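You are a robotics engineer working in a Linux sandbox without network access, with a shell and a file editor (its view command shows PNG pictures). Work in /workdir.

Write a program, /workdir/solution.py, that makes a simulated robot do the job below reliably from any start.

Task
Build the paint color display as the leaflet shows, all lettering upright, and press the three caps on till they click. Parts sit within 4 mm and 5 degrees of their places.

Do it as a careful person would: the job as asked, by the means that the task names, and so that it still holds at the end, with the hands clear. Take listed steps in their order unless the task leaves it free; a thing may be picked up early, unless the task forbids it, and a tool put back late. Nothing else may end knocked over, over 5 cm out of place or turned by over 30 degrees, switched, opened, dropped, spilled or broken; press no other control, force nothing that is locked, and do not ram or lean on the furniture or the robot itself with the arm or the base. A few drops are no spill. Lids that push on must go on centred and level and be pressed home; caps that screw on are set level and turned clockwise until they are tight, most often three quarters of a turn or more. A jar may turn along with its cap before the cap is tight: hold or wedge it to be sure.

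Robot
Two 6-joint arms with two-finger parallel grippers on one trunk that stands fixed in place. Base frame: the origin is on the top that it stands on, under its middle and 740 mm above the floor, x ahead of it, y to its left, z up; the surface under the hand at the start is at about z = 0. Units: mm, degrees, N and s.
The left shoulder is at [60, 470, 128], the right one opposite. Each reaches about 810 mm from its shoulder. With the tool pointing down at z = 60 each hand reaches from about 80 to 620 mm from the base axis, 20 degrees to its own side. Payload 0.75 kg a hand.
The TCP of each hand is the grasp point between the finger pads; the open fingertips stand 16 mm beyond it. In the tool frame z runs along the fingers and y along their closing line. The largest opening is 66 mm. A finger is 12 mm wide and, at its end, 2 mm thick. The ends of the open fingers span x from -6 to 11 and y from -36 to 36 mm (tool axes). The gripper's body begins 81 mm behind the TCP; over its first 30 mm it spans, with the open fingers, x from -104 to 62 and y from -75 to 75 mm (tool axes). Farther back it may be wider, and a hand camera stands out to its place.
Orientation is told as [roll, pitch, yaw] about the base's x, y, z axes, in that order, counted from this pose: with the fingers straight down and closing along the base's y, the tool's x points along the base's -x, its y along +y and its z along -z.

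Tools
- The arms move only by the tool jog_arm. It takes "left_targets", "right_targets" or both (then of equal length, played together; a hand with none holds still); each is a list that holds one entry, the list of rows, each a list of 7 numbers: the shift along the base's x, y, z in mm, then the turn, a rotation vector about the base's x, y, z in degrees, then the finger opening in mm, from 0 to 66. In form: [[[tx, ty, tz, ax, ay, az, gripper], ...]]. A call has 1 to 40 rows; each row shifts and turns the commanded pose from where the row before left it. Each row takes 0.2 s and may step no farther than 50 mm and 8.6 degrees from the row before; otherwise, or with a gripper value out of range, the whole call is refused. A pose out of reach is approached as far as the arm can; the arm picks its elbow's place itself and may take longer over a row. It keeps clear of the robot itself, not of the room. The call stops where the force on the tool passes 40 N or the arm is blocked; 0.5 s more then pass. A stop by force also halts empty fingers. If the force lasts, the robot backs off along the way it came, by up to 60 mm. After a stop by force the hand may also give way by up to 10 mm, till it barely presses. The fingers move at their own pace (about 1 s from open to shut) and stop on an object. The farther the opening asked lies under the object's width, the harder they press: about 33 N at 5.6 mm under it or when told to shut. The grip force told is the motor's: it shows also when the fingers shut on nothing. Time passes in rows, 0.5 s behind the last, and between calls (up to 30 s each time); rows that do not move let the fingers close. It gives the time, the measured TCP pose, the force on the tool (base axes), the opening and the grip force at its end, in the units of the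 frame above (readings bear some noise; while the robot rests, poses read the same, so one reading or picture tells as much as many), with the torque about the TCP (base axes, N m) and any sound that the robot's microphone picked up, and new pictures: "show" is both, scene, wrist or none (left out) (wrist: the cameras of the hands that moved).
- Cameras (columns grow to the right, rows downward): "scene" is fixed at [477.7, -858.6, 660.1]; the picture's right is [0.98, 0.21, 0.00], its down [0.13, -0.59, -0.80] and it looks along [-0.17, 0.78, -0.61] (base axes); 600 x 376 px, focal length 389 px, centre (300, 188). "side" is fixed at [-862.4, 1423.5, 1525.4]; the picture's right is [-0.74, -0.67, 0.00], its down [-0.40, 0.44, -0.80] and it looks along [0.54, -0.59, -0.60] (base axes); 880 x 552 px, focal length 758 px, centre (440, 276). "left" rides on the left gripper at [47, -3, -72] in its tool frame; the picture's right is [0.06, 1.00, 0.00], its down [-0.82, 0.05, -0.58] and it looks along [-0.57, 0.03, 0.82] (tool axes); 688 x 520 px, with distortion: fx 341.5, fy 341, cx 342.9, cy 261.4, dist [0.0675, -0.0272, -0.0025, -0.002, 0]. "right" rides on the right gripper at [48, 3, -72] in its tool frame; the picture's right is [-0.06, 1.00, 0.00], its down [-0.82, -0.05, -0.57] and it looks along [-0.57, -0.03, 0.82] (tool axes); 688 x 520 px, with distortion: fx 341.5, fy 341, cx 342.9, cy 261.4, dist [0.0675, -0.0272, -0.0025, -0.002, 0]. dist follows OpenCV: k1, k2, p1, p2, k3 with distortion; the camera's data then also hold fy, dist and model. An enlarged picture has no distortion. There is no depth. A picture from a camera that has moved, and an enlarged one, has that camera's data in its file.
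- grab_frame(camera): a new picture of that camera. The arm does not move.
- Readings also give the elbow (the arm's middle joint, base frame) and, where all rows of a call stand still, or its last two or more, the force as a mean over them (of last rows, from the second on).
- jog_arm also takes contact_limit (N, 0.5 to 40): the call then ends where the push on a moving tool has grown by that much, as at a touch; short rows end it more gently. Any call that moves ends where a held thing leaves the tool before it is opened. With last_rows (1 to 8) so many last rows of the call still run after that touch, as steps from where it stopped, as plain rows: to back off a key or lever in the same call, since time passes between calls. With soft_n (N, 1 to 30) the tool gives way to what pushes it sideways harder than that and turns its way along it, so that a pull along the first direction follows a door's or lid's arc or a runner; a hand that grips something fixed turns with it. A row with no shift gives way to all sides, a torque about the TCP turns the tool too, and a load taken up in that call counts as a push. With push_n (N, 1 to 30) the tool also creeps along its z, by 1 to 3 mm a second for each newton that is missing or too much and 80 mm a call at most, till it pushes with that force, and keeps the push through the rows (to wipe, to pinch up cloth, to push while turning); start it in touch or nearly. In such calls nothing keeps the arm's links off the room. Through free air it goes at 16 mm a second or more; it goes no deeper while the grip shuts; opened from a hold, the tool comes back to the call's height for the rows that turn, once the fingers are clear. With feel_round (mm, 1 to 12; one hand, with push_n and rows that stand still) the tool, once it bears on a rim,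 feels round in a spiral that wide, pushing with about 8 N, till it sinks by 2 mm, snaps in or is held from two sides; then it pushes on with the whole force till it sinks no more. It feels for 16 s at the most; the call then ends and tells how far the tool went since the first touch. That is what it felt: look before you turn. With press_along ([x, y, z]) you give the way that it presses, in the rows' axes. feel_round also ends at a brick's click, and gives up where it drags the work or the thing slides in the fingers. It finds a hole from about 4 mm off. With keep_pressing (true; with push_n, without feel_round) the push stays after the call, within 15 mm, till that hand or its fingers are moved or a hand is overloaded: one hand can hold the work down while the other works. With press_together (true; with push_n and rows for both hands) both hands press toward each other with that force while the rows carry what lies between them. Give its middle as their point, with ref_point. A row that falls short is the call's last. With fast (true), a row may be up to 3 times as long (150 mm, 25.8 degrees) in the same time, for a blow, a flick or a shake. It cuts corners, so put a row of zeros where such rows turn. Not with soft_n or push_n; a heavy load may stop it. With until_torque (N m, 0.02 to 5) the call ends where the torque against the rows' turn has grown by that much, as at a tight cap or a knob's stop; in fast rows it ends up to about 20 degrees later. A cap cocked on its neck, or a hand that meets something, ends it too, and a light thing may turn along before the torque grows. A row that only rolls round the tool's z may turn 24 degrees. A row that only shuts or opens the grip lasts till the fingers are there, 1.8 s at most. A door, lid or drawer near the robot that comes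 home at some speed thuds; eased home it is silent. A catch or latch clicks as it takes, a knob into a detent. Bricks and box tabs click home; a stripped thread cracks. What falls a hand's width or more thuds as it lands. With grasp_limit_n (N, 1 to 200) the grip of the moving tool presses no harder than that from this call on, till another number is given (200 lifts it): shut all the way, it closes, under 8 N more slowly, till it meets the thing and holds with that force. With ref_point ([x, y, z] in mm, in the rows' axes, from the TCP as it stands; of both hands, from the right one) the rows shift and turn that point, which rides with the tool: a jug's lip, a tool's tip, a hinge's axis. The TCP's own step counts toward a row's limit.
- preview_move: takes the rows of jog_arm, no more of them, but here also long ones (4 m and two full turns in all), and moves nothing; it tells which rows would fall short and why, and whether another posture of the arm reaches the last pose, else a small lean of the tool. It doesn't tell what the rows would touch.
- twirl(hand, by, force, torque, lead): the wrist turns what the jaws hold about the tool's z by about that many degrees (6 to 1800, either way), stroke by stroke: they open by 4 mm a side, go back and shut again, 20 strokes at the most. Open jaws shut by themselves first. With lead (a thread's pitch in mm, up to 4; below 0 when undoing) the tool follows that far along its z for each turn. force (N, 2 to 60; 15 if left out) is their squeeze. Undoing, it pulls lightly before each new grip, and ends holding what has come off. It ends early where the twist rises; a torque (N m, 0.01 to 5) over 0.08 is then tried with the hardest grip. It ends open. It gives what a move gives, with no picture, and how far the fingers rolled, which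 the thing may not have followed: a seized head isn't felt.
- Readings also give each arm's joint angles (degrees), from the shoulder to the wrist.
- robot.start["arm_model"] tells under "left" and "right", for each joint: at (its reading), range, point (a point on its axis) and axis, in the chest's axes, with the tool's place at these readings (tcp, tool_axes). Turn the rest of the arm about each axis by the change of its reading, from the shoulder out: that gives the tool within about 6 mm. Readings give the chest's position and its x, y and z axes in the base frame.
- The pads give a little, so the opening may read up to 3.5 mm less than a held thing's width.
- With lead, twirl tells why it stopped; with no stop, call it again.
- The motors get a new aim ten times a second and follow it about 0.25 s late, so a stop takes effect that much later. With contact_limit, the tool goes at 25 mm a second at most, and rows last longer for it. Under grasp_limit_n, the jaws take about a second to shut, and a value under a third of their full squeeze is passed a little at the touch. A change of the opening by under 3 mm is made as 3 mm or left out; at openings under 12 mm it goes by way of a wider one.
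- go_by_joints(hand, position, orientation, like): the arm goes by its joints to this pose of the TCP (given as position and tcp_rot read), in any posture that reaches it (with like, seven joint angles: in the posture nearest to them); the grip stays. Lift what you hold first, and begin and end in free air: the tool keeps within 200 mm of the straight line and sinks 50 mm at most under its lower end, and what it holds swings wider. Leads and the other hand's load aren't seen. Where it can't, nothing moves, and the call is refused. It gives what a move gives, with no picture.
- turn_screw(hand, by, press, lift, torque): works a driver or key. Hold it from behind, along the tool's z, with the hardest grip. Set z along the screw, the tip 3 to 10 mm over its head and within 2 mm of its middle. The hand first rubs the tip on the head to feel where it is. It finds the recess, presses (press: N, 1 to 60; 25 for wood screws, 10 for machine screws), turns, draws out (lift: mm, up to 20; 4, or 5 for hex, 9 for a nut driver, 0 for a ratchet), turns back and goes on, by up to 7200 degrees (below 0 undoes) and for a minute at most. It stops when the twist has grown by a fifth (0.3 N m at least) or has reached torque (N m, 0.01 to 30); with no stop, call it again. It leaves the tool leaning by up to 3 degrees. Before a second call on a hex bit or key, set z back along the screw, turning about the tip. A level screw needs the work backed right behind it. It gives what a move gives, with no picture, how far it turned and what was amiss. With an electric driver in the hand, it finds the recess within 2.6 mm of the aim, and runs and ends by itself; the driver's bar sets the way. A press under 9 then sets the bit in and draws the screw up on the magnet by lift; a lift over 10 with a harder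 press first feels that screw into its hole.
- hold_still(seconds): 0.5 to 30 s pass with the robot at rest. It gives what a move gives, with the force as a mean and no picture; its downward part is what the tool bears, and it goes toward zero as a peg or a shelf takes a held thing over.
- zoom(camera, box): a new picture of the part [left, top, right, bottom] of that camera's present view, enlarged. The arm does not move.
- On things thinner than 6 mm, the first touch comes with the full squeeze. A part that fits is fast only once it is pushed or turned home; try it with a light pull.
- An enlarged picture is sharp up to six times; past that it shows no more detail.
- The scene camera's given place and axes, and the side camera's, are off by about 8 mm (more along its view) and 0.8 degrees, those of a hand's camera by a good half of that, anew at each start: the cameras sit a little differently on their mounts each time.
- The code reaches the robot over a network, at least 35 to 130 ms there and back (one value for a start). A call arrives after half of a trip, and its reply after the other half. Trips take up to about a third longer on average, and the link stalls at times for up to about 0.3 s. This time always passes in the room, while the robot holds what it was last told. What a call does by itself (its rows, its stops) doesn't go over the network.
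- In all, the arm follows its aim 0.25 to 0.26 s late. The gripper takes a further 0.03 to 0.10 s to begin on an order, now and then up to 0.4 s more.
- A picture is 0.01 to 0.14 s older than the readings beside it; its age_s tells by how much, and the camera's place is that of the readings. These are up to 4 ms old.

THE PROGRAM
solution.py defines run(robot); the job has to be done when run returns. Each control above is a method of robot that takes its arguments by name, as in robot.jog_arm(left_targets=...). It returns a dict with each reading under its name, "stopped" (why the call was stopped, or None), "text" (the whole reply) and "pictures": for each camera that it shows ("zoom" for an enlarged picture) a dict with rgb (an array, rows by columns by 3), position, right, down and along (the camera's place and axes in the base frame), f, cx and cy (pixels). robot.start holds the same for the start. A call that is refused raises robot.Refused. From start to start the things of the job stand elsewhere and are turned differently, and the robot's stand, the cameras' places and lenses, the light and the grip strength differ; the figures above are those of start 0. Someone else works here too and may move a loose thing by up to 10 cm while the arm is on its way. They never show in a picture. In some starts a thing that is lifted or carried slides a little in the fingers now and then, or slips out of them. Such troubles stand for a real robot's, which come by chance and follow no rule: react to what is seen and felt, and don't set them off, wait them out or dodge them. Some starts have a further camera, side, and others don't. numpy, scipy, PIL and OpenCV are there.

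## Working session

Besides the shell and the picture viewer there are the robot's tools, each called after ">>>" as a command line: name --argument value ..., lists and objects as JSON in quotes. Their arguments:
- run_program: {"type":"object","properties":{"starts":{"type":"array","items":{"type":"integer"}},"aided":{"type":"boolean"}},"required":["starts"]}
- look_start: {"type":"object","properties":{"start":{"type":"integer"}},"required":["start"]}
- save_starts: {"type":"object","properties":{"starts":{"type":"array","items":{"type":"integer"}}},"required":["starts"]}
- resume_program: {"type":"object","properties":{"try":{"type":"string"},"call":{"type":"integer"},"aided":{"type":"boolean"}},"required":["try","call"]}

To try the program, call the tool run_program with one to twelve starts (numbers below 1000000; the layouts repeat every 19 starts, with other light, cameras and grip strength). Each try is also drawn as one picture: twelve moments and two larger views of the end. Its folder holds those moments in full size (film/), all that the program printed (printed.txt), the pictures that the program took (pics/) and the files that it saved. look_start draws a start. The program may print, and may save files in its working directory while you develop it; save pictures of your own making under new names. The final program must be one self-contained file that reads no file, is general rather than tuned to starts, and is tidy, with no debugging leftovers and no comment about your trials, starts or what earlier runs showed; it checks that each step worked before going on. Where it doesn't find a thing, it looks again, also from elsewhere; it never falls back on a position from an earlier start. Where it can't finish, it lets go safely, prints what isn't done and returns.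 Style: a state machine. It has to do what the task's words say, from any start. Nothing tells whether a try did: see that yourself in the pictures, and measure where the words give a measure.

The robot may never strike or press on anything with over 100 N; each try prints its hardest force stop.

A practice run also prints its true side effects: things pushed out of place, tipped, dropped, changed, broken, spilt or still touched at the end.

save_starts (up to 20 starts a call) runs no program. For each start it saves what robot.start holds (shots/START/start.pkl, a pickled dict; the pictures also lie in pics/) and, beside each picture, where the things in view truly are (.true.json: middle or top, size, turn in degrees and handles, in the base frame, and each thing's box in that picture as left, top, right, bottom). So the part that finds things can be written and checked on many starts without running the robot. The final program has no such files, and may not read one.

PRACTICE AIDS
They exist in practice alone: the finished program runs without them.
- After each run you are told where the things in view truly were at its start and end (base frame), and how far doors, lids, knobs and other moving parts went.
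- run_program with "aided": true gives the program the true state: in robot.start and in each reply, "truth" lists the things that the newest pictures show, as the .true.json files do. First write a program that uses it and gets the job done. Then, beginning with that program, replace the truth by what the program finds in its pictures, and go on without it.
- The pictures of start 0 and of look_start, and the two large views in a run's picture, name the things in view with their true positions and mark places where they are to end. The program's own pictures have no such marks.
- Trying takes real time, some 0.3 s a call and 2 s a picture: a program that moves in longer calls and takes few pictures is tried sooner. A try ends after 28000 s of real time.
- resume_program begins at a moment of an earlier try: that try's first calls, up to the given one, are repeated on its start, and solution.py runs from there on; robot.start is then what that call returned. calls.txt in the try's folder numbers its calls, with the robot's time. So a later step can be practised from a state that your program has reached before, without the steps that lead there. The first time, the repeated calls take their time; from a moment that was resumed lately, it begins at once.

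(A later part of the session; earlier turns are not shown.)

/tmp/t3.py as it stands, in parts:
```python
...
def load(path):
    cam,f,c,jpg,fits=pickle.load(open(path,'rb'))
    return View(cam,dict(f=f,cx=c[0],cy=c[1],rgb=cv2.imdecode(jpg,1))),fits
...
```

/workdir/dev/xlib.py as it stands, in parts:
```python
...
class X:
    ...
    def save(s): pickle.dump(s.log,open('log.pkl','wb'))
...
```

View /tmp/caps.png

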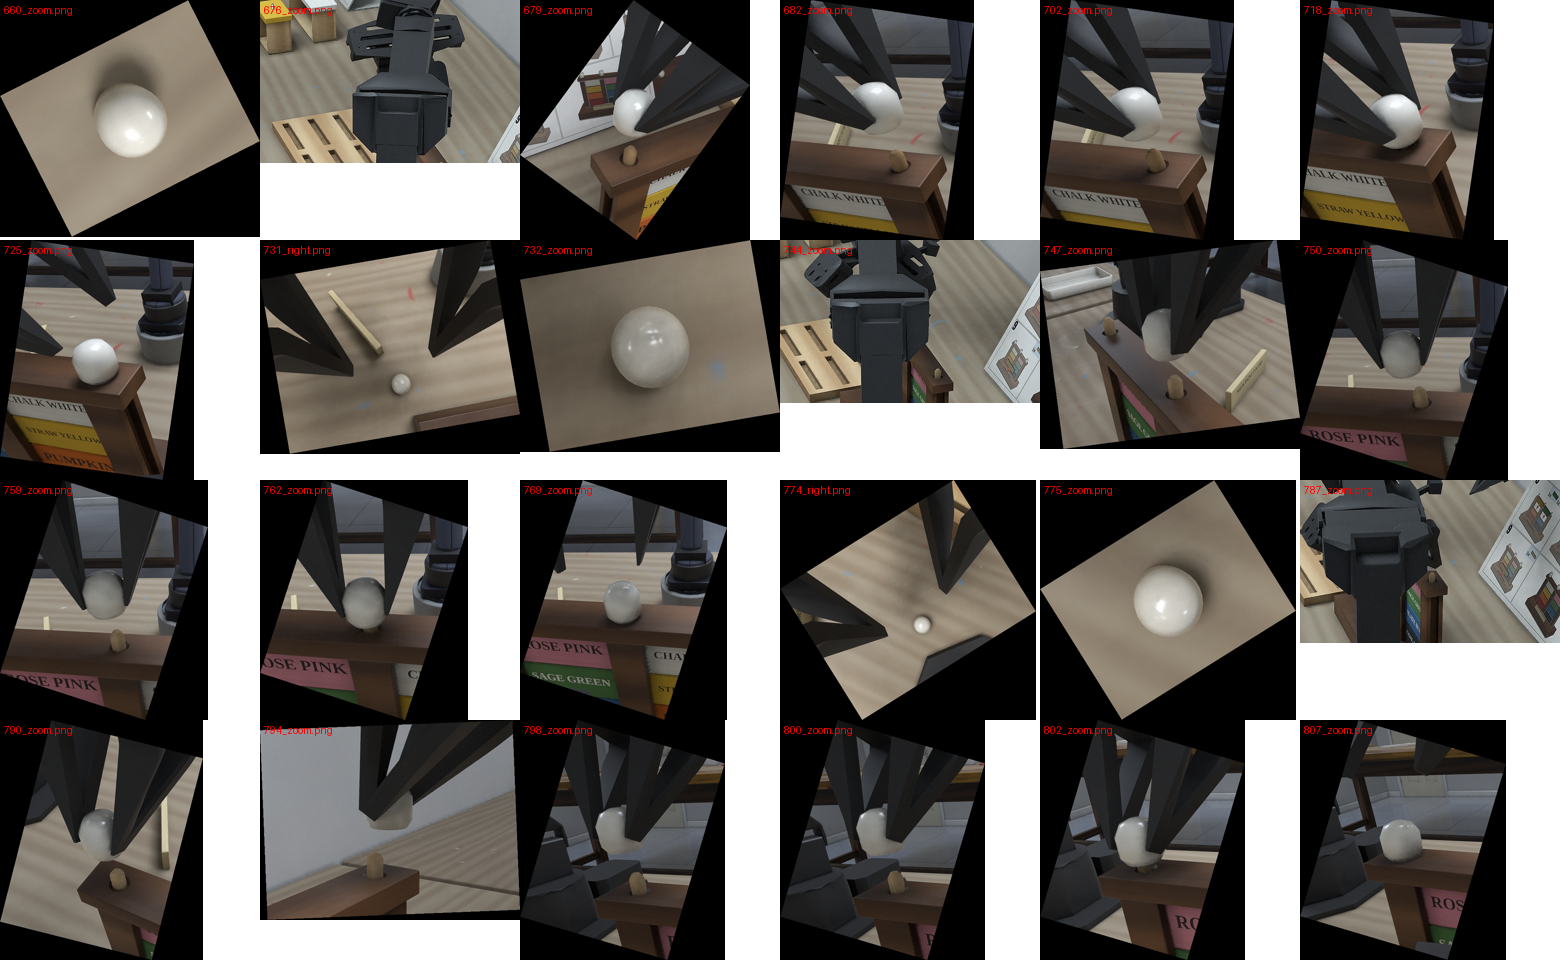

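>>> run_program --starts '[646000,646536,646804,647072,647340,647474,648010,648278,648412]'

```text
start 646000: the program ran to its end; ended at 1521 s after 755 calls; force stops 0; side effects: none; picture: runs/059_start646000/film.png
truly, at the start (base frame, mm): display plinth middle [399.0, -45.0, 17.0], turned -80.0 degrees; title sign middle [535.0, -391.0, 16.0], turned 105.0 degrees; top rail middle [233.0, -18.0, 6.0], turned 78.0 degrees; grooved post middle [471.0, -296.0, 93.0], turned -97.0 degrees; grooved post middle [464.0, -361.0, 93.0], turned -97.0 degrees; grooved post middle [456.0, -427.0, 93.0], turned -97.0 degrees; red sample slat middle [84.0, 204.0, 16.0], turned -2.0 degrees; orange sample slat middle [182.0, 173.0, 16.0], turned -126.0 degrees; yellow sample slat middle [414.0, 137.0, 16.0], turned -165.0 degrees; white sample slat middle [254.0, 347.0, 16.0], turned 79.0 degrees; black sample slat middle [459.0, 426.0, 16.0], turned -176.0 degrees; blue sample slat middle [376.0, 216.0, 22.0], turned -90.0 degrees; green sample slat middle [163.0, 343.0, 16.0], turned 54.0 degrees; pink sample slat middle [534.0, 303.0, 16.0], turned -18.0 degrees; china post cap middle [111.0, 0.0, 12.0], turned 74.0 degrees; china post cap middle [316.0, -253.0, 12.0], turned -147.0 degrees
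truly, at the end (base frame, mm): display plinth middle [399.0, -45.0, 17.0], turned -80.0 degrees; title sign middle [368.0, -50.0, 38.0], turned 100.0 degrees; top rail middle [412.0, -42.0, 170.0], turned 100.0 degrees; grooved post middle [413.0, -42.0, 99.0], turned -80.0 degrees; grooved post middle [430.0, -141.0, 99.0], turned -80.0 degrees; grooved post middle [396.0, 56.0, 99.0], turned -80.0 degrees; red sample slat middle [404.0, 7.0, 50.0], turned 100.0 degrees; orange sample slat middle [404.0, 8.0, 82.0], turned -80.0 degrees; yellow sample slat middle [404.0, 8.0, 114.0], turned -80.0 degrees; white sample slat middle [404.0, 8.0, 146.0], turned -80.0 degrees; black sample slat middle [421.0, -92.0, 50.0], turned 100.0 degrees; blue sample slat middle [421.0, -91.0, 82.0], turned -80.0 degrees; green sample slat middle [421.0, -91.0, 114.0], turned -80.0 degrees; pink sample slat middle [421.0, -91.0, 146.0], turned 100.0 degrees; china post cap middle [396.0, 56.0, 188.0], turned 161.0 degrees; china post cap middle [413.0, -42.0, 188.0], turned 33.0 degrees
the display is built

start 646536: the program ran to its end; ended at 1526 s after 788 calls; force stops 0; side effects: none; picture: runs/059_start646536/film.png
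truly, at the start (base frame, mm): display plinth middle [355.0, -30.0, 17.0], turned -90.0 degrees; title sign middle [344.0, -451.0, 16.0], turned 81.0 degrees; top rail middle [466.0, -84.0, 6.0], turned 91.0 degrees; grooved post middle [302.0, -229.0, 93.0], turned -70.0 degrees; grooved post middle [325.0, -291.0, 93.0], turned -70.0 degrees; grooved post middle [347.0, -353.0, 93.0], turned -70.0 degrees; red sample slat middle [533.0, 313.0, 16.0], turned -14.0 degrees; orange sample slat middle [325.0, 443.0, 16.0], turned -177.0 degrees; yellow sample slat middle [483.0, 199.0, 16.0], turned -66.0 degrees; white sample slat middle [233.0, 65.0, 16.0], turned 11.0 degrees; black sample slat middle [467.0, 95.0, 16.0], turned -50.0 degrees; blue sample slat middle [195.0, 260.0, 16.0], turned -95.0 degrees; green sample slat middle [80.0, 294.0, 16.0], turned -125.0 degrees; pink sample slat middle [176.0, 149.0, 16.0], turned -90.0 degrees; china post cap middle [207.0, -63.0, 12.0], turned 117.0 degrees; china post cap middle [543.0, -406.0, 12.0], turned -114.0 degrees
truly, at the end (base frame, mm): display plinth middle [355.0, -30.0, 17.0], turned -90.0 degrees; title sign middle [323.0, -29.0, 38.0], turned 90.0 degrees; top rail middle [369.0, -30.0, 170.0], turned 90.0 degrees; grooved post middle [369.0, -30.0, 99.0], turned 90.0 degrees; grooved post middle [369.0, -130.0, 99.0], turned -90.0 degrees; grooved post middle [369.0, 70.0, 99.0], turned -90.0 degrees; red sample slat middle [370.0, 19.0, 50.0], turned -90.0 degrees; orange sample slat middle [370.0, 20.0, 82.0], turned -90.0 degrees; yellow sample slat middle [370.0, 20.0, 114.0], turned -90.0 degrees; white sample slat middle [369.0, 20.0, 146.0], turned -90.0 degrees; black sample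 slat middle [370.0, -79.0, 50.0], turned -90.0 degrees; blue sample slat middle [369.0, -80.0, 82.0], turned 90.0 degrees; green sample slat middle [369.0, -80.0, 114.0], turned 90.0 degrees; pink sample slat middle [369.0, -79.0, 146.0], turned -90.0 degrees; china post cap middle [369.0, 70.0, 188.0], turned -126.0 degrees; china post cap middle [369.0, -30.0, 188.0], turned -73.0 degrees
the display is built

start 646804: the program ran to its end; ended at 1862 s after 896 calls; force stops 0; side effects: none; picture: runs/059_start646804/film.png
truly, at the start (base frame, mm): display plinth middle [390.0, -74.0, 17.0], turned -91.0 degrees; title sign middle [225.0, -69.0, 28.0], turned 15.0 degrees; top rail middle [198.0, -36.0, 6.0], turned -66.0 degrees; grooved post middle [456.0, -276.0, 93.0], turned -91.0 degrees; grooved post middle [454.0, -342.0, 93.0], turned -91.0 degrees; grooved post middle [453.0, -408.0, 93.0], turned -91.0 degrees; red sample slat middle [480.0, 199.0, 16.0], turned 70.0 degrees; orange sample slat middle [365.0, 428.0, 16.0], turned 100.0 degrees; yellow sample slat middle [492.0, 314.0, 16.0], turned -75.0 degrees; white sample slat middle [214.0, 131.0, 16.0], turned -14.0 degrees; black sample slat middle [488.0, 431.0, 16.0], turned -141.0 degrees; blue sample slat middle [109.0, 173.0, 16.0], turned -47.0 degrees; green sample slat middle [387.0, 112.0, 16.0], turned -24.0 degrees; pink sample slat middle [204.0, 350.0, 16.0], turned 80.0 degrees; china post cap middle [636.0, -331.0, 12.0], turned 18.0 degrees; china post cap middle [112.0, -189.0, 12.0], turned 97.0 degrees
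truly, at the end (base frame, mm): display plinth middle [390.0, -74.0, 17.0], turned -91.0 degrees; title sign middle [358.0, -73.0, 38.0], turned -91.0 degrees; top rail middle [404.0, -74.0, 170.0], turned 89.0 degrees; grooved post middle [404.0, -74.0, 99.0], turned -91.0 degrees; grooved post middle [402.0, -174.0, 99.0], turned -90.0 degrees; grooved post middle [406.0, 26.0, 99.0], turned -91.0 degrees; red sample slat middle [405.0, -25.0, 50.0], turned 89.0 degrees; orange sample slat middle [405.0, -24.0, 82.0], turned -92.0 degrees; yellow sample slat middle [405.0, -24.0, 114.0], turned -91.0 degrees; white sample slat middle [405.0, -24.0, 146.0], turned -91.0 degrees; black sample slat middle [403.0, -124.0, 50.0], turned 89.0 degrees; blue sample slat middle [403.0, -124.0, 82.0], turned -91.0 degrees; green sample slat middle [403.0, -124.0, 114.0], turned 89.0 degrees; pink sample slat middle [403.0, -124.0, 146.0], turned -91.0 degrees; china post cap middle [402.0, -174.0, 188.0], turned 0.0 degrees; china post cap middle [406.0, 26.0, 188.0], turned 176.0 degrees
the fingers missed the cap
the display is built

start 647072: the program ran to its end; ended at 1531 s after 807 calls; force stops 0; side effects: none; picture: runs/059_start647072/film.png
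truly, at the start (base frame, mm): display plinth middle [432.0, 62.0, 17.0], turned -81.0 degrees; title sign middle [458.0, -109.0, 16.0], turned -7.0 degrees; top rail middle [180.0, 254.0, 6.0], turned -120.0 degrees; grooved post middle [414.0, -193.0, 93.0], turned -82.0 degrees; grooved post middle [422.0, -259.0, 93.0], turned -82.0 degrees; grooved post middle [431.0, -324.0, 93.0], turned -82.0 degrees; red sample slat middle [241.0, 16.0, 16.0], turned 143.0 degrees; orange sample slat middle [350.0, 519.0, 16.0], turned 9.0 degrees; yellow sample slat middle [472.0, 303.0, 16.0], turned 68.0 degrees; white sample slat middle [292.0, 424.0, 22.0], turned -90.0 degrees; black sample slat middle [418.0, 424.0, 22.0], turned -90.0 degrees; blue sample slat middle [208.0, 458.0, 16.0], turned -85.0 degrees; green sample slat middle [497.0, 418.0, 16.0], turned -92.0 degrees; pink sample slat middle [292.0, 316.0, 22.0], turned -90.0 degrees; china post cap middle [310.0, -23.0, 12.0], turned -171.0 degrees; china post cap middle [305.0, -385.0, 12.0], turned -56.0 degrees
truly, at the end (base frame, mm): display plinth middle [432.0, 62.0, 17.0], turned -81.0 degrees; title sign middle [401.0, 57.0, 38.0], turned 99.0 degrees; top rail middle [446.0, 64.0, 170.0], turned 99.0 degrees; grooved post middle [430.0, 163.0, 99.0], turned -81.0 degrees; grooved post middle [462.0, -35.0, 99.0], turned -80.0 degrees; grooved post middle [446.0, 64.0, 99.0], turned -81.0 degrees; red sample slat middle [438.0, 114.0, 50.0], turned 99.0 degrees; orange sample slat middle [438.0, 114.0, 82.0], turned 99.0 degrees; yellow sample slat middle [438.0, 113.0, 114.0], turned 99.0 degrees; white sample slat middle [438.0, 113.0, 146.0], turned 99.0 degrees; black sample slat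 middle [454.0, 15.0, 50.0], turned -81.0 degrees; blue sample slat middle [454.0, 15.0, 82.0], turned 99.0 degrees; green sample slat middle [454.0, 15.0, 114.0], turned -81.0 degrees; pink sample slat middle [454.0, 15.0, 146.0], turned 99.0 degrees; china post cap middle [430.0, 163.0, 188.0], turned -131.0 degrees; china post cap middle [446.0, 64.0, 188.0], turned -162.0 degrees
the pink has slid in the fingers
the display is built

start 647340: the program ran to its end; ended at 1792 s after 909 calls; force stops 0; side effects: none; picture: runs/059_start647340/film.png
truly, at the start (base frame, mm): display plinth middle [380.0, -118.0, 17.0], turned -95.0 degrees; title sign middle [209.0, -170.0, 16.0], turned -168.0 degrees; top rail middle [101.0, -118.0, 6.0], turned -86.0 degrees; grooved post middle [358.0, -313.0, 93.0], turned -98.0 degrees; grooved post middle [349.0, -379.0, 93.0], turned -98.0 degrees; grooved post middle [339.0, -444.0, 93.0], turned -98.0 degrees; red sample slat middle [244.0, -4.0, 16.0], turned 79.0 degrees; orange sample slat middle [560.0, 207.0, 16.0], turned -156.0 degrees; yellow sample slat middle [531.0, 142.0, 16.0], turned -25.0 degrees; white sample slat middle [131.0, 277.0, 16.0], turned -119.0 degrees; black sample slat middle [368.0, 274.0, 22.0], turned -90.0 degrees; blue sample slat middle [374.0, 89.0, 16.0], turned 1.0 degrees; green sample slat middle [428.0, 147.0, 16.0], turned 136.0 degrees; pink sample slat middle [103.0, 132.0, 16.0], turned 76.0 degrees; china post cap middle [214.0, -300.0, 12.0], turned 16.0 degrees; china post cap middle [421.0, -412.0, 12.0], turned 56.0 degrees
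truly, at the end (base frame, mm): display plinth middle [380.0, -118.0, 17.0], turned -95.0 degrees; title sign middle [348.0, -115.0, 38.0], turned -95.0 degrees; top rail middle [394.0, -119.0, 170.0], turned 85.0 degrees; grooved post middle [394.0, -119.0, 99.0], turned -95.0 degrees; grooved post middle [403.0, -19.0, 99.0], turned -95.0 degrees; grooved post middle [386.0, -218.0, 99.0], turned -95.0 degrees; red sample slat middle [399.0, -69.0, 50.0], turned -95.0 degrees; orange sample slat middle [398.0, -69.0, 82.0], turned -95.0 degrees; yellow sample slat middle [398.0, -69.0, 114.0], turned -95.0 degrees; white sample slat middle [398.0, -69.0, 146.0], turned 85.0 degrees; black sample slat middle [390.0, -168.0, 50.0], turned 85.0 degrees; blue sample slat middle [390.0, -168.0, 82.0], turned 85.0 degrees; green sample slat middle [390.0, -169.0, 114.0], turned 86.0 degrees; pink sample slat middle [390.0, -169.0, 146.0], turned -95.0 degrees; china post cap middle [386.0, -218.0, 188.0], turned 147.0 degrees; china post cap middle [394.0, -119.0, 188.0], turned -153.0 degrees
the display is built

start 647474: the program ran to its end; ended at 1647 s after 857 calls; force stops 0; side effects: none; picture: runs/059_start647474/film.png
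truly, at the start (base frame, mm): display plinth middle [340.0, 33.0, 17.0], turned -83.0 degrees; title sign middle [508.0, -272.0, 16.0], turned 96.0 degrees; top rail middle [223.0, 45.0, 6.0], turned 87.0 degrees; grooved post middle [426.0, -185.0, 93.0], turned -94.0 degrees; grooved post middle [422.0, -251.0, 93.0], turned -94.0 degrees; grooved post middle [418.0, -317.0, 93.0], turned -94.0 degrees; red sample slat middle [143.0, 139.0, 16.0], turned -98.0 degrees; orange sample slat middle [376.0, 424.0, 22.0], turned -90.0 degrees; yellow sample slat middle [365.0, 559.0, 16.0], turned -120.0 degrees; white sample slat middle [64.0, 169.0, 16.0], turned -8.0 degrees; black sample slat middle [503.0, 503.0, 16.0], turned -73.0 degrees; blue sample slat middle [445.0, 165.0, 16.0], turned 80.0 degrees; green sample slat middle [192.0, 355.0, 16.0], turned 72.0 degrees; pink sample slat middle [569.0, 312.0, 16.0], turned 125.0 degrees; china post cap middle [173.0, -97.0, 12.0], turned -3.0 degrees; china post cap middle [240.0, -226.0, 12.0], turned 176.0 degrees
truly, at the end (base frame, mm): display plinth middle [340.0, 33.0, 17.0], turned -83.0 degrees; title sign middle [309.0, 30.0, 38.0], turned 97.0 degrees; top rail middle [354.0, 35.0, 170.0], turned -83.0 degrees; grooved post middle [354.0, 35.0, 99.0], turned -83.0 degrees; grooved post middle [366.0, -64.0, 99.0], turned -83.0 degrees; grooved post middle [341.0, 134.0, 99.0], turned -83.0 degrees; red sample slat middle [348.0, 84.0, 50.0], turned 97.0 degrees; orange sample slat middle [348.0, 84.0, 82.0], turned 97.0 degrees; yellow sample slat middle [347.0, 85.0, 114.0], turned 97.0 degrees; white sample slat middle [347.0, 85.0, 146.0], turned 97.0 degrees; black sample slat middle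 [360.0, -15.0, 50.0], turned 97.0 degrees; blue sample slat middle [360.0, -15.0, 82.0], turned 97.0 degrees; green sample slat middle [360.0, -14.0, 114.0], turned -83.0 degrees; pink sample slat middle [360.0, -14.0, 146.0], turned 97.0 degrees; china post cap middle [341.0, 134.0, 188.0], turned 130.0 degrees; china post cap middle [366.0, -64.0, 188.0], turned 24.0 degrees
the display is built

start 648010: the program ran to its end; ended at 1628 s after 841 calls; force stops 0; side effects: none; picture: runs/059_start648010/film.png
truly, at the start (base frame, mm): display plinth middle [216.0, -173.0, 17.0], turned -66.0 degrees; title sign middle [476.0, -85.0, 16.0], turned 65.0 degrees; top rail middle [181.0, 108.0, 6.0], turned 84.0 degrees; grooved post middle [430.0, -225.0, 93.0], turned -94.0 degrees; grooved post middle [426.0, -291.0, 93.0], turned -94.0 degrees; grooved post middle [422.0, -357.0, 93.0], turned -94.0 degrees; red sample slat middle [376.0, 135.0, 5.0], turned 175.0 degrees; orange sample slat middle [179.0, 337.0, 16.0], turned -16.0 degrees; yellow sample slat middle [274.0, 144.0, 16.0], turned 129.0 degrees; white sample slat middle [374.0, 450.0, 16.0], turned -40.0 degrees; black sample slat middle [484.0, 191.0, 16.0], turned 179.0 degrees; blue sample slat middle [394.0, 68.0, 16.0], turned 106.0 degrees; green sample slat middle [473.0, 371.0, 16.0], turned -85.0 degrees; pink sample slat middle [269.0, 35.0, 16.0], turned -67.0 degrees; china post cap middle [286.0, -398.0, 12.0], turned 179.0 degrees; china post cap middle [185.0, -367.0, 12.0], turned -122.0 degrees
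truly, at the end (base frame, mm): display plinth middle [217.0, -173.0, 17.0], turned -66.0 degrees; title sign middle [187.0, -186.0, 38.0], turned 114.0 degrees; top rail middle [229.0, -167.0, 170.0], turned 114.0 degrees; grooved post middle [188.0, -76.0, 99.0], turned -66.0 degrees; grooved post middle [229.0, -167.0, 99.0], turned -66.0 degrees; grooved post middle [270.0, -259.0, 99.0], turned -65.0 degrees; red sample slat middle [208.0, -121.0, 50.0], turned 114.0 degrees; orange sample slat middle [209.0, -122.0, 82.0], turned 114.0 degrees; yellow sample slat middle [209.0, -122.0, 114.0], turned -66.0 degrees; white sample slat middle [209.0, -121.0, 146.0], turned 114.0 degrees; black sample slat middle [250.0, -214.0, 50.0], turned -66.0 degrees; blue sample slat middle [250.0, -213.0, 82.0], turned 114.0 degrees; green sample slat middle [250.0, -213.0, 114.0], turned -66.0 degrees; pink sample slat middle [250.0, -212.0, 146.0], turned -66.0 degrees; china post cap middle [229.0, -167.0, 188.0], turned -64.0 degrees; china post cap middle [270.0, -259.0, 188.0], turned 127.0 degrees
the white is not home yet
the display is built

start 648278: the program ran to its end; ended at 1628 s after 815 calls; force stops 0; side effects: none; picture: runs/059_start648278/film.png
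truly, at the start (base frame, mm): display plinth middle [304.0, 62.0, 17.0], turned -92.0 degrees; title sign middle [121.0, -74.0, 16.0], turned -111.0 degrees; top rail middle [191.0, 63.0, 6.0], turned -93.0 degrees; grooved post middle [386.0, -138.0, 93.0], turned -90.0 degrees; grooved post middle [386.0, -204.0, 93.0], turned -90.0 degrees; grooved post middle [386.0, -270.0, 93.0], turned -90.0 degrees; red sample slat middle [126.0, 151.0, 16.0], turned -88.0 degrees; orange sample slat middle [347.0, 240.0, 16.0], turned -6.0 degrees; yellow sample slat middle [425.0, 130.0, 16.0], turned 178.0 degrees; white sample slat middle [242.0, 424.0, 22.0], turned -90.0 degrees; black sample slat middle [438.0, 274.0, 16.0], turned 94.0 degrees; blue sample slat middle [237.0, 537.0, 16.0], turned 174.0 degrees; green sample slat middle [151.0, 283.0, 16.0], turned -91.0 degrees; pink sample slat middle [533.0, 326.0, 16.0], turned -171.0 degrees; china post cap middle [202.0, -135.0, 12.0], turned 156.0 degrees; china post cap middle [99.0, -319.0, 12.0], turned -126.0 degrees
truly, at the end (base frame, mm): display plinth middle [304.0, 61.0, 17.0], turned -92.0 degrees; title sign middle [272.0, 62.0, 38.0], turned -92.0 degrees; top rail middle [318.0, 61.0, 170.0], turned 88.0 degrees; grooved post middle [318.0, 60.0, 99.0], turned -92.0 degrees; grooved post middle [314.0, -40.0, 99.0], turned -92.0 degrees; grooved post middle [322.0, 160.0, 99.0], turned -91.0 degrees; red sample slat middle [320.0, 110.0, 50.0], turned 88.0 degrees; orange sample slat middle [320.0, 110.0, 82.0], turned 87.0 degrees; yellow sample slat middle [320.0, 110.0, 114.0], turned -92.0 degrees; white sample slat middle [320.0, 109.0, 146.0], turned 88.0 degrees; black sample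 slat middle [316.0, 10.0, 50.0], turned -92.0 degrees; blue sample slat middle [316.0, 10.0, 82.0], turned -92.0 degrees; green sample slat middle [316.0, 10.0, 114.0], turned 88.0 degrees; pink sample slat middle [316.0, 10.0, 146.0], turned 88.0 degrees; china post cap middle [322.0, 160.0, 188.0], turned 153.0 degrees; china post cap middle [314.0, -40.0, 188.0], turned -27.0 degrees
the white has slid in the fingers
the display is built

start 648412: the program ran to its end; ended at 1545 s after 767 calls; force stops 0; side effects: none; picture: runs/059_start648412/film.png
truly, at the start (base frame, mm): display plinth middle [336.0, 25.0, 17.0], turned -85.0 degrees; title sign middle [525.0, -332.0, 16.0], turned 81.0 degrees; top rail middle [227.0, -30.0, 6.0], turned -89.0 degrees; grooved post middle [313.0, -250.0, 93.0], turned -55.0 degrees; grooved post middle [351.0, -304.0, 93.0], turned -55.0 degrees; grooved post middle [389.0, -357.0, 93.0], turned -55.0 degrees; red sample slat middle [498.0, 288.0, 16.0], turned -81.0 degrees; orange sample slat middle [524.0, 369.0, 16.0], turned -166.0 degrees; yellow sample slat middle [481.0, 111.0, 16.0], turned 34.0 degrees; white sample slat middle [208.0, 277.0, 16.0], turned -168.0 degrees; black sample slat middle [173.0, 124.0, 16.0], turned -76.0 degrees; blue sample slat middle [376.0, 266.0, 22.0], turned -90.0 degrees; green sample slat middle [153.0, 359.0, 16.0], turned 19.0 degrees; pink sample slat middle [176.0, -88.0, 16.0], turned -110.0 degrees; china post cap middle [456.0, -53.0, 12.0], turned -91.0 degrees; china post cap middle [163.0, -191.0, 12.0], turned 66.0 degrees
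truly, at the end (base frame, mm): display plinth middle [336.0, 24.0, 17.0], turned -85.0 degrees; title sign middle [304.0, 21.0, 38.0], turned 95.0 degrees; top rail middle [350.0, 25.0, 170.0], turned -85.0 degrees; grooved post middle [342.0, 125.0, 99.0], turned 95.0 degrees; grooved post middle [350.0, 26.0, 99.0], turned 95.0 degrees; grooved post middle [358.0, -74.0, 99.0], turned -85.0 degrees; red sample slat middle [346.0, 75.0, 50.0], turned -85.0 degrees; orange sample slat middle [346.0, 76.0, 82.0], turned 95.0 degrees; yellow sample slat middle [346.0, 76.0, 114.0], turned -85.0 degrees; white sample slat middle [346.0, 76.0, 146.0], turned -85.0 degrees; black sample slat middle [354.0, -24.0, 50.0], turned -85.0 degrees; blue sample slat middle [355.0, -24.0, 82.0], turned -85.0 degrees; green sample slat middle [354.0, -23.0, 114.0], turned 95.0 degrees; pink sample slat middle [354.0, -23.0, 146.0], turned 95.0 degrees; china post cap middle [350.0, 26.0, 188.0], turned -164.0 degrees; china post cap middle [342.0, 125.0, 188.0], turned 21.0 degrees
the display is built
```

```bash
cd /workdir; cat dev/tops.py; python - <<'E'
import glob
from PIL import Image,ImageDraw
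rs=sorted(glob.glob('runs/059_start*'))
E=Image.new('RGB',(3*600,3*376),'white')
for k,r in enumerate(rs):
    im=Image.open(sorted(glob.glob(r+'/film/*'))[-1]).convert('RGB').resize((600,376))
    ImageDraw.Draw(im).text((4,4),r.split('start')[1],fill='red'); E.paste(im,(600*(k%3),376*(k//3)))
E.save('/tmp/e.png')
E
python dev/tops.py 059 646000:399,-45,-80 646536:355,-30,-90 646804:390,-74,-91 647072:432,62,-81 647340:380,-118,-95 647474:340,33,-83 648010:217,-173,-66 648278:304,61,-92 648412:336,24,-85
```

```text
"""python dev/tops.py RUN start:x,y,yaw ... : best late views of the top rows and of the sign, upright -> /tmp/z.png"""
import sys,glob,json,numpy as np,cv2
from PIL import Image,ImageDraw
tiles=[]
for a in sys.argv[2:]:
    s,p=a.split(':'); x,y,yaw=map(float,p.split(',')); c,sn=np.cos(np.radians(yaw)),np.sin(np.radians(yaw)); ex,ey=np.array([c,sn,0]),np.array([-sn,c,0]); O=np.array([x,y,0])
    fs=sorted(glob.glob(f'/workdir/runs/{sys.argv[1]}_start{s}/pics/*.png'),key=lambda f:int(f.split('/')[-1].split('_')[0]))
    def best(fs,pts,colour):
        out=[]
        for f in fs:
            j=json.load(open(f[:-3]+'json')); im=Image.open(f); R=np.array([j['right'],j['down'],j['along']]); d=pts-np.array(j['position']); q=d@R.T
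            if q[:,2].min()<30: continue
            F=j.get('f',j.get('fx')); u=q[:,:2]/q[:,2:]*F+[j['cx'],j['cy']]; ins=((u>0)&(u<im.size)).all(1).mean()
            face=abs(d.mean(0)@ey)/np.linalg.norm(d.mean(0)); out.append((ins**3*face**2*min(F/q[:,2].mean(),2.2),f,j,u))
        return sorted(out,key=lambda e:-e[0])
    for name,sel,pts,k in (('top',fs[int(len(fs)*.72):],np.array([O+ex*u+ey*14+[0,0,z] for u in(-85,-30,30,85) for z in(50,114,150)]),2),('sign',fs[-9:],np.array([O+ex*u-ey*38+[0,0,z] for u in(-50,50) for z in(42,70)]),1)):
        for sc,f,j,u in best(sel,pts,None)[:k]:
            im=Image.open(f).convert('RGB'); lo,hi=np.maximum(u.min(0)-70,0),np.minimum(u.max(0)+70,im.size); im=im.crop((*lo,*hi))
            im=im.rotate(np.degrees(np.arctan2(j['right'][2],-j['down'][2])),Image.BICUBIC,expand=True); r=min(330/im.size[0],290/im.size[1]); im=im.resize((int(im.size[0]*r),int(im.size[1]*r)),Image.LANCZOS)
            ImageDraw.Draw(im).text((4,4),s+' '+f.split('/')[-1],fill='cyan'); tiles.append(im)
W=Image.new('RGB',(6*330,-(-len(tiles)//6)*290),'white')
for k,im in enumerate(tiles): W.paste(im,(330*(k%6),290*(k//6)))
W.save('/tmp/z.png')
```

View /tmp/e.png

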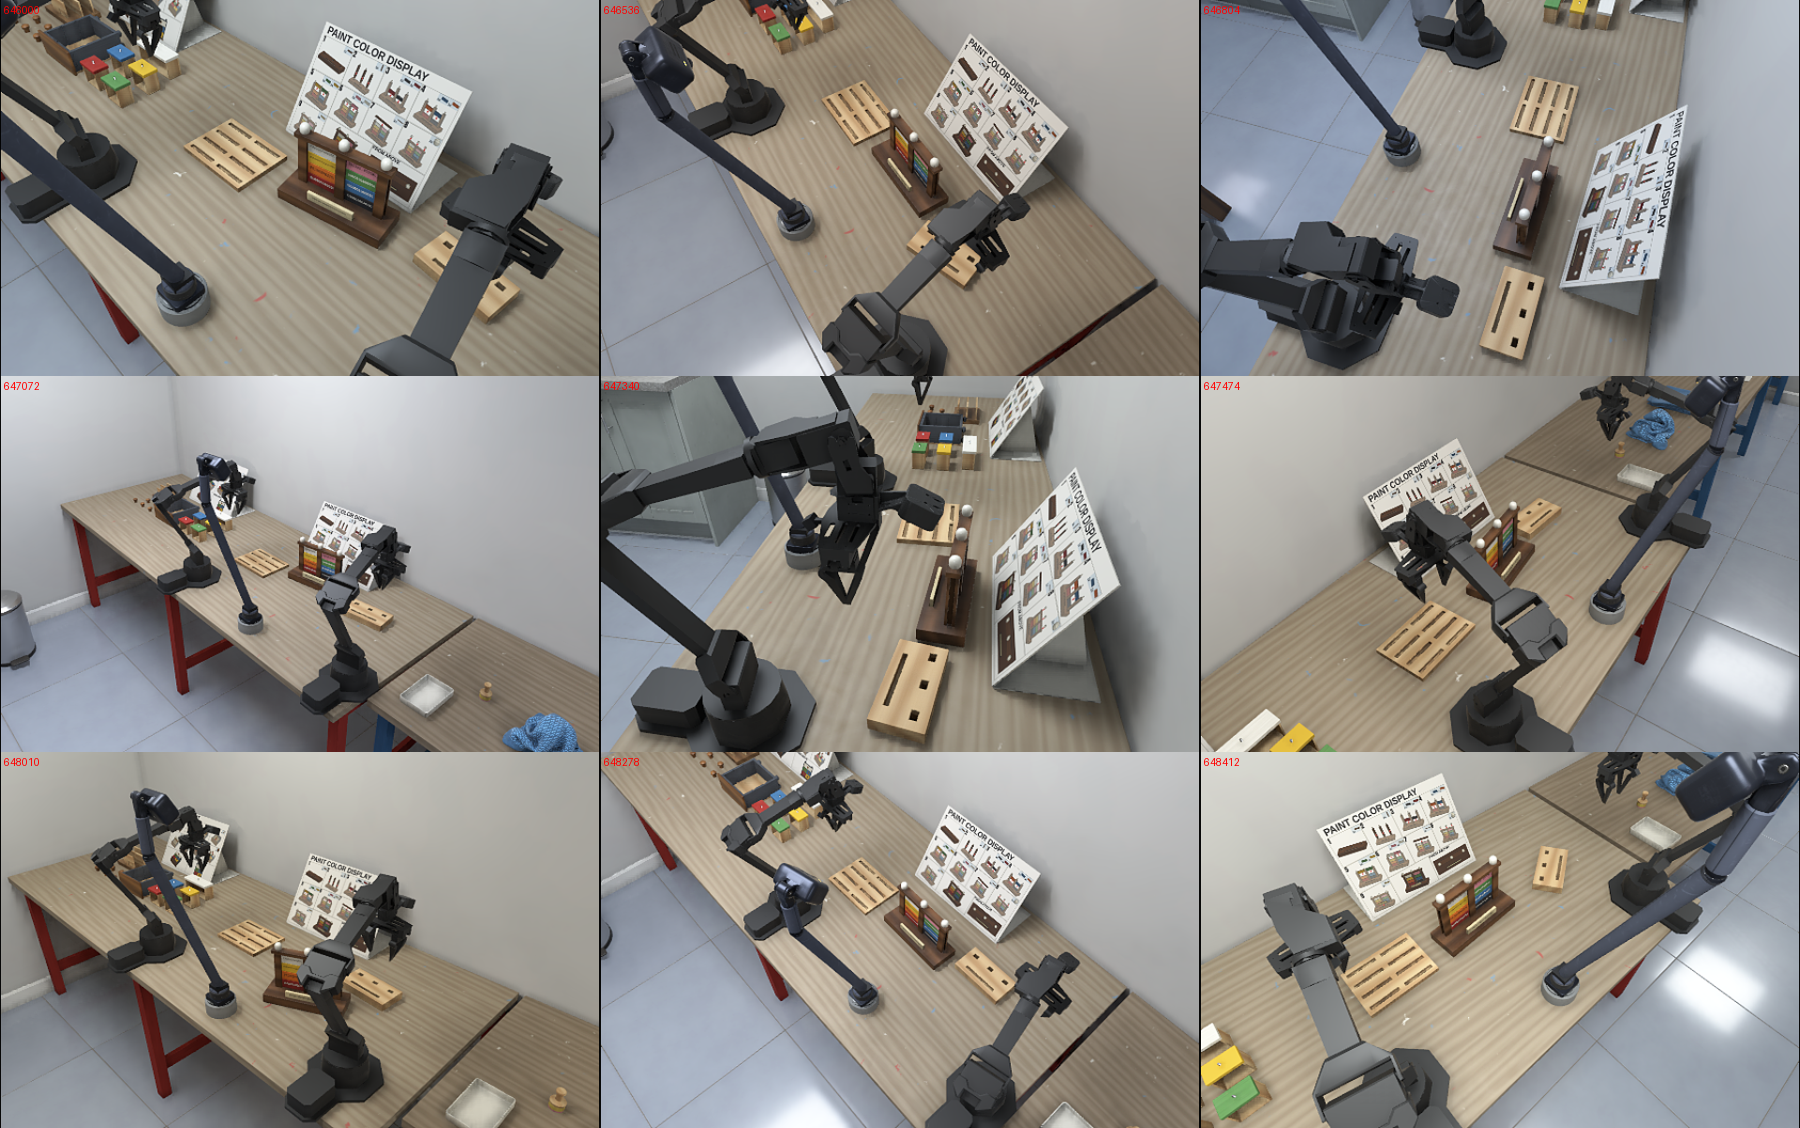

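View /tmp/z.png

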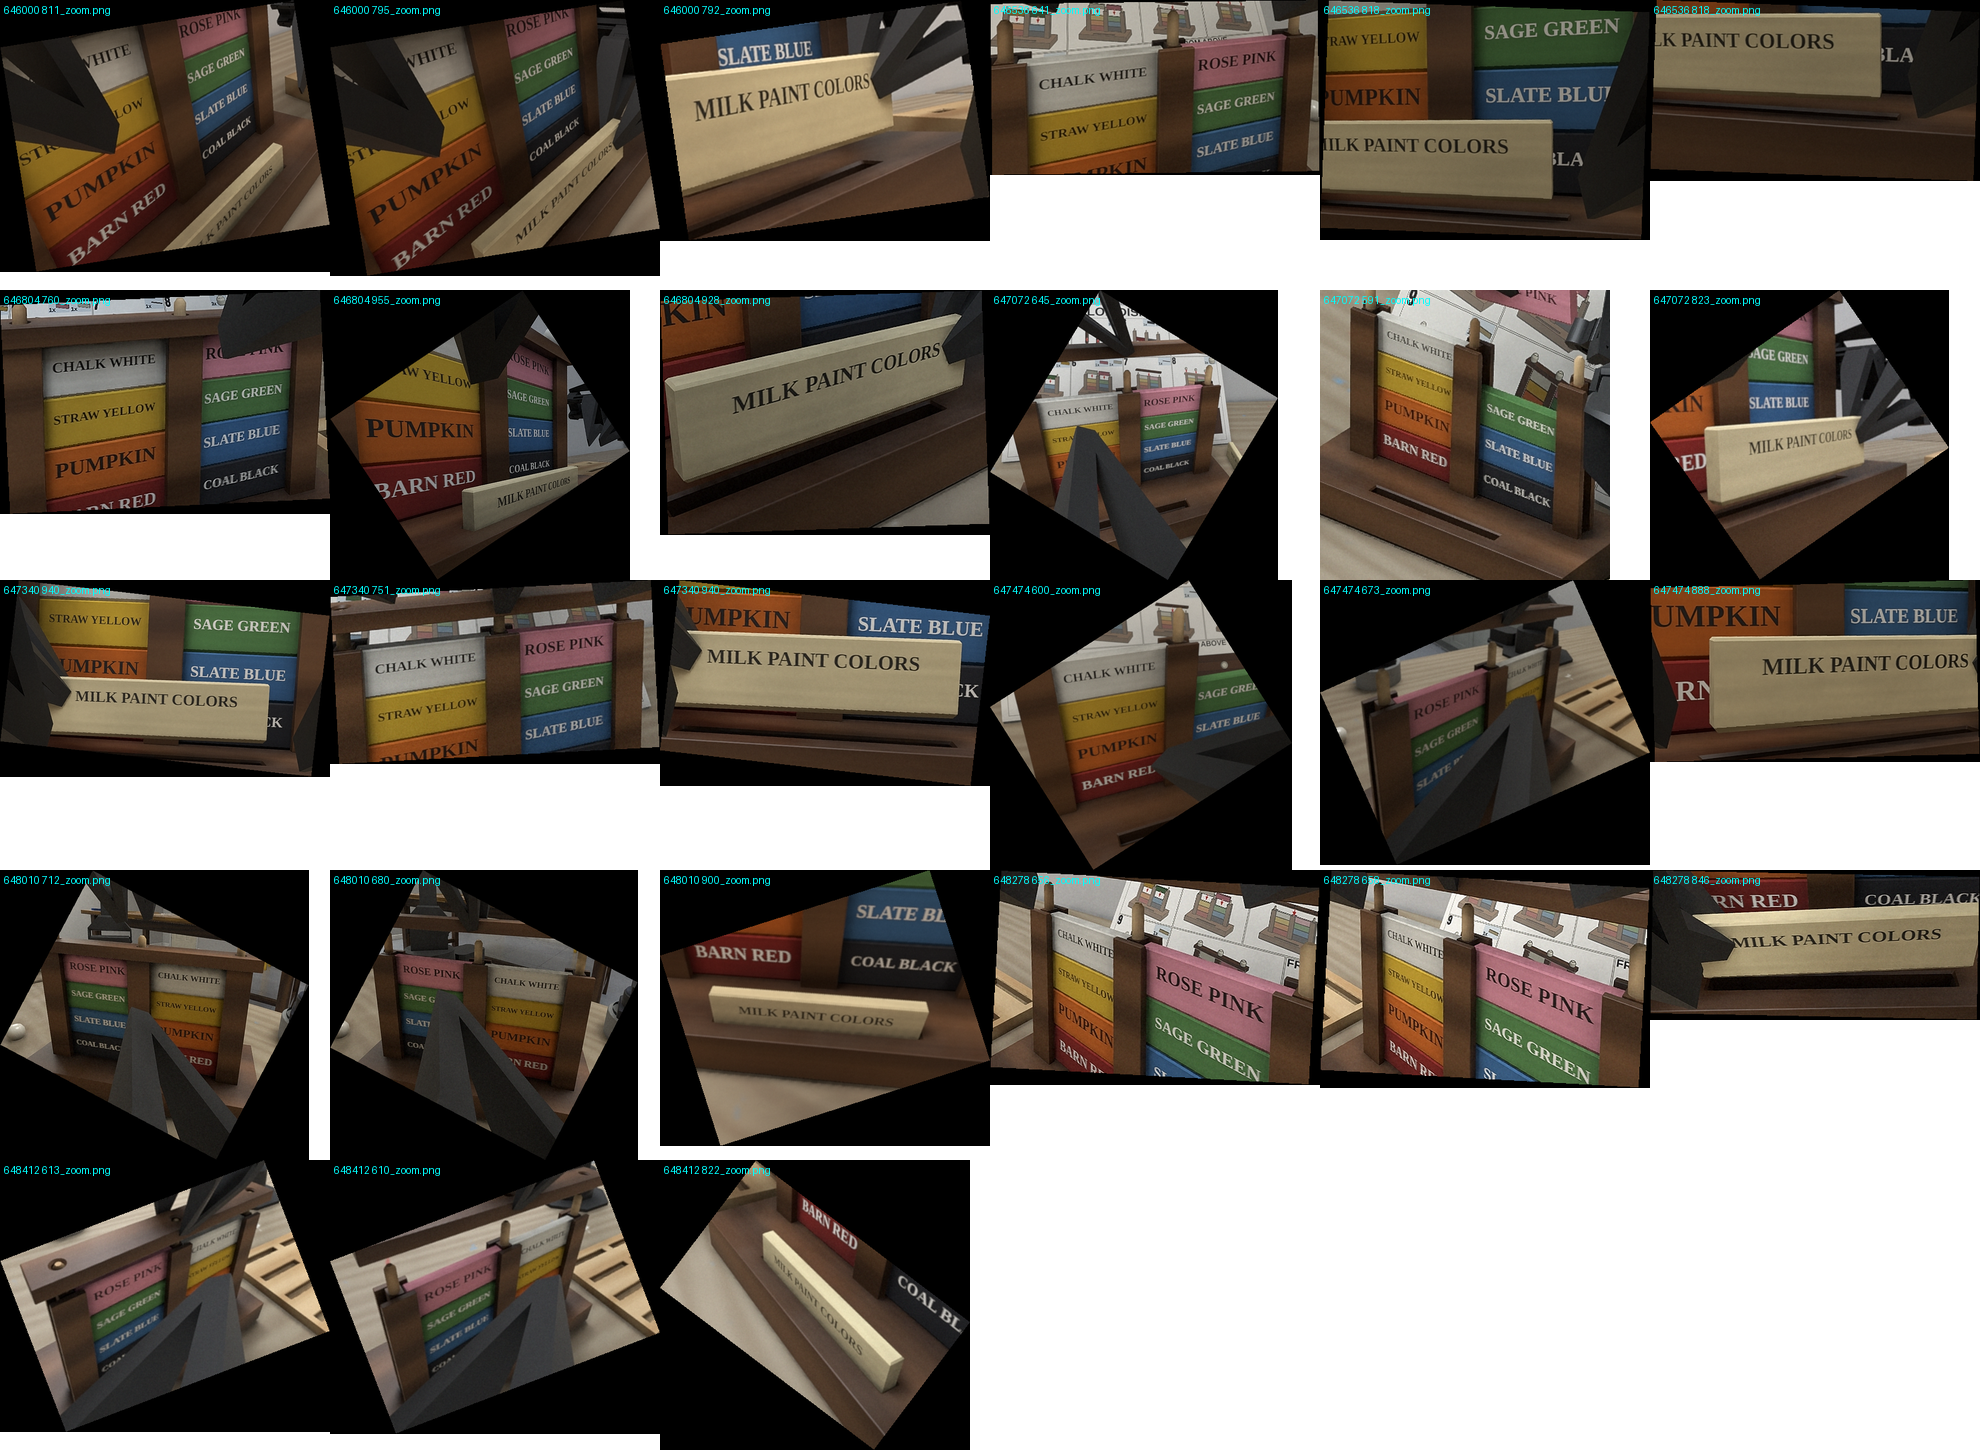

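```bash
cd /workdir; python - <<'E'
import glob,json,numpy as np
from PIL import Image,ImageDraw
s=647072
P=np.array([462,-35,188.])
fs=sorted(glob.glob(f'runs/059_start{s}/pics/*.png'),key=lambda f:int(f.split('/')[-1].split('_')[0]))[-30:]
t=[]
for f in fs:
    j=json.load(open(f[:-3]+'json')); im=Image.open(f).convert('RGB')
    q=np.array([j['right'],j['down'],j['along']])@(P-np.array(j['position']))
    if q[2]<20: continue
    u=q[:2]/q[2]*j.get('f',j.get('fx'))+[j['cx'],j['cy']]
    if (u>0).all() and (u<im.size).all():
        im=im.rotate(np.degrees(np.arctan2(j['right'][2],-j['down'][2])),Image.BICUBIC,expand=True); im.thumbnail((320,300)); ImageDraw.Draw(im).text((4,4),f.split('/')[-1],fill='red'); t.append(im)
t=t[-8:]
W=Image.new('RGB',(4*320,600),'white')
for k,im in enumerate(t): W.paste(im,(320*(k%4),300*(k//4)))
W.save('/tmp/caps.png')
E
cmp solution.py /tmp/solution_v3.py && cmp solution.py runs/059_start647072/solution.py && echo identical
grep -n -i -E "truth|open\(|pickle|np\.load|imread|imwrite|\.save\(|debug|TODO" solution.py; grep -n -E "^(import|from) " solution.py; for d in runs/058_* runs/059_*; do echo "$d: $(cat $d/printed.txt | tr '\n' ';')"; done
```

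```text
identical
9:import collections
10:import functools
11:import heapq
12:import itertools
14:import cv2
15:import numpy as np
16:from scipy.spatial.transform import Rotation
runs/058_start627012: the display is built;
runs/058_start627033: the post has slid in the fingers;the right arm stopped: stopped in row 36 (right hand): the held thing left the tool; the commanded pose is now the measured one;the sign has left the fingers;the display is built;
runs/058_start627041: the display is built;
runs/058_start627066: the display is built;
runs/058_start627077: the left hand met something on its way to the red;the display is built;
runs/058_start627100: the white has slid in the fingers;the display is built;
runs/058_start627130: the display is built;
runs/058_start627140: the right arm stopped: out of reach;the display is built;
runs/058_start627154: the post is not home yet;the fingers missed the rail;the display is built;
runs/058_start627184: the display is built;
runs/059_start646000: the display is built;
runs/059_start646536: the display is built;
runs/059_start646804: the fingers missed the cap;the display is built;
runs/059_start647072: the pink has slid in the fingers;the display is built;
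runs/059_start647340: the display is built;
runs/059_start647474: the display is built;
runs/059_start648010: the white is not home yet;the display is built;
runs/059_start648278: the white has slid in the fingers;the display is built;
runs/059_start648412: the display is built;
```

View /tmp/caps.png

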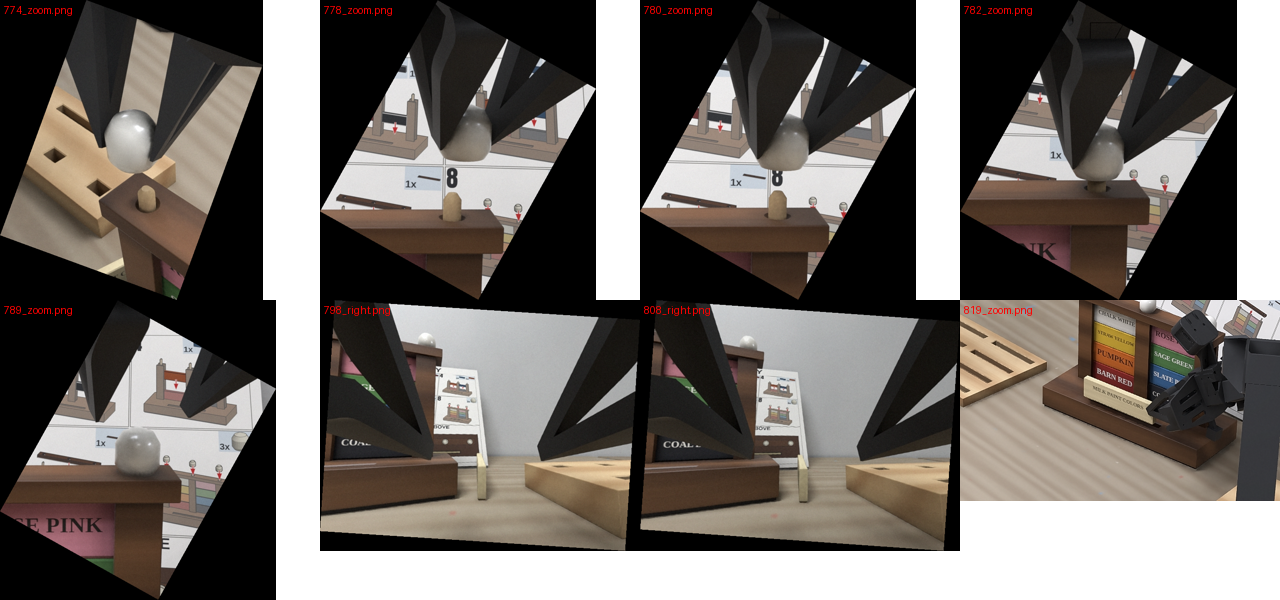

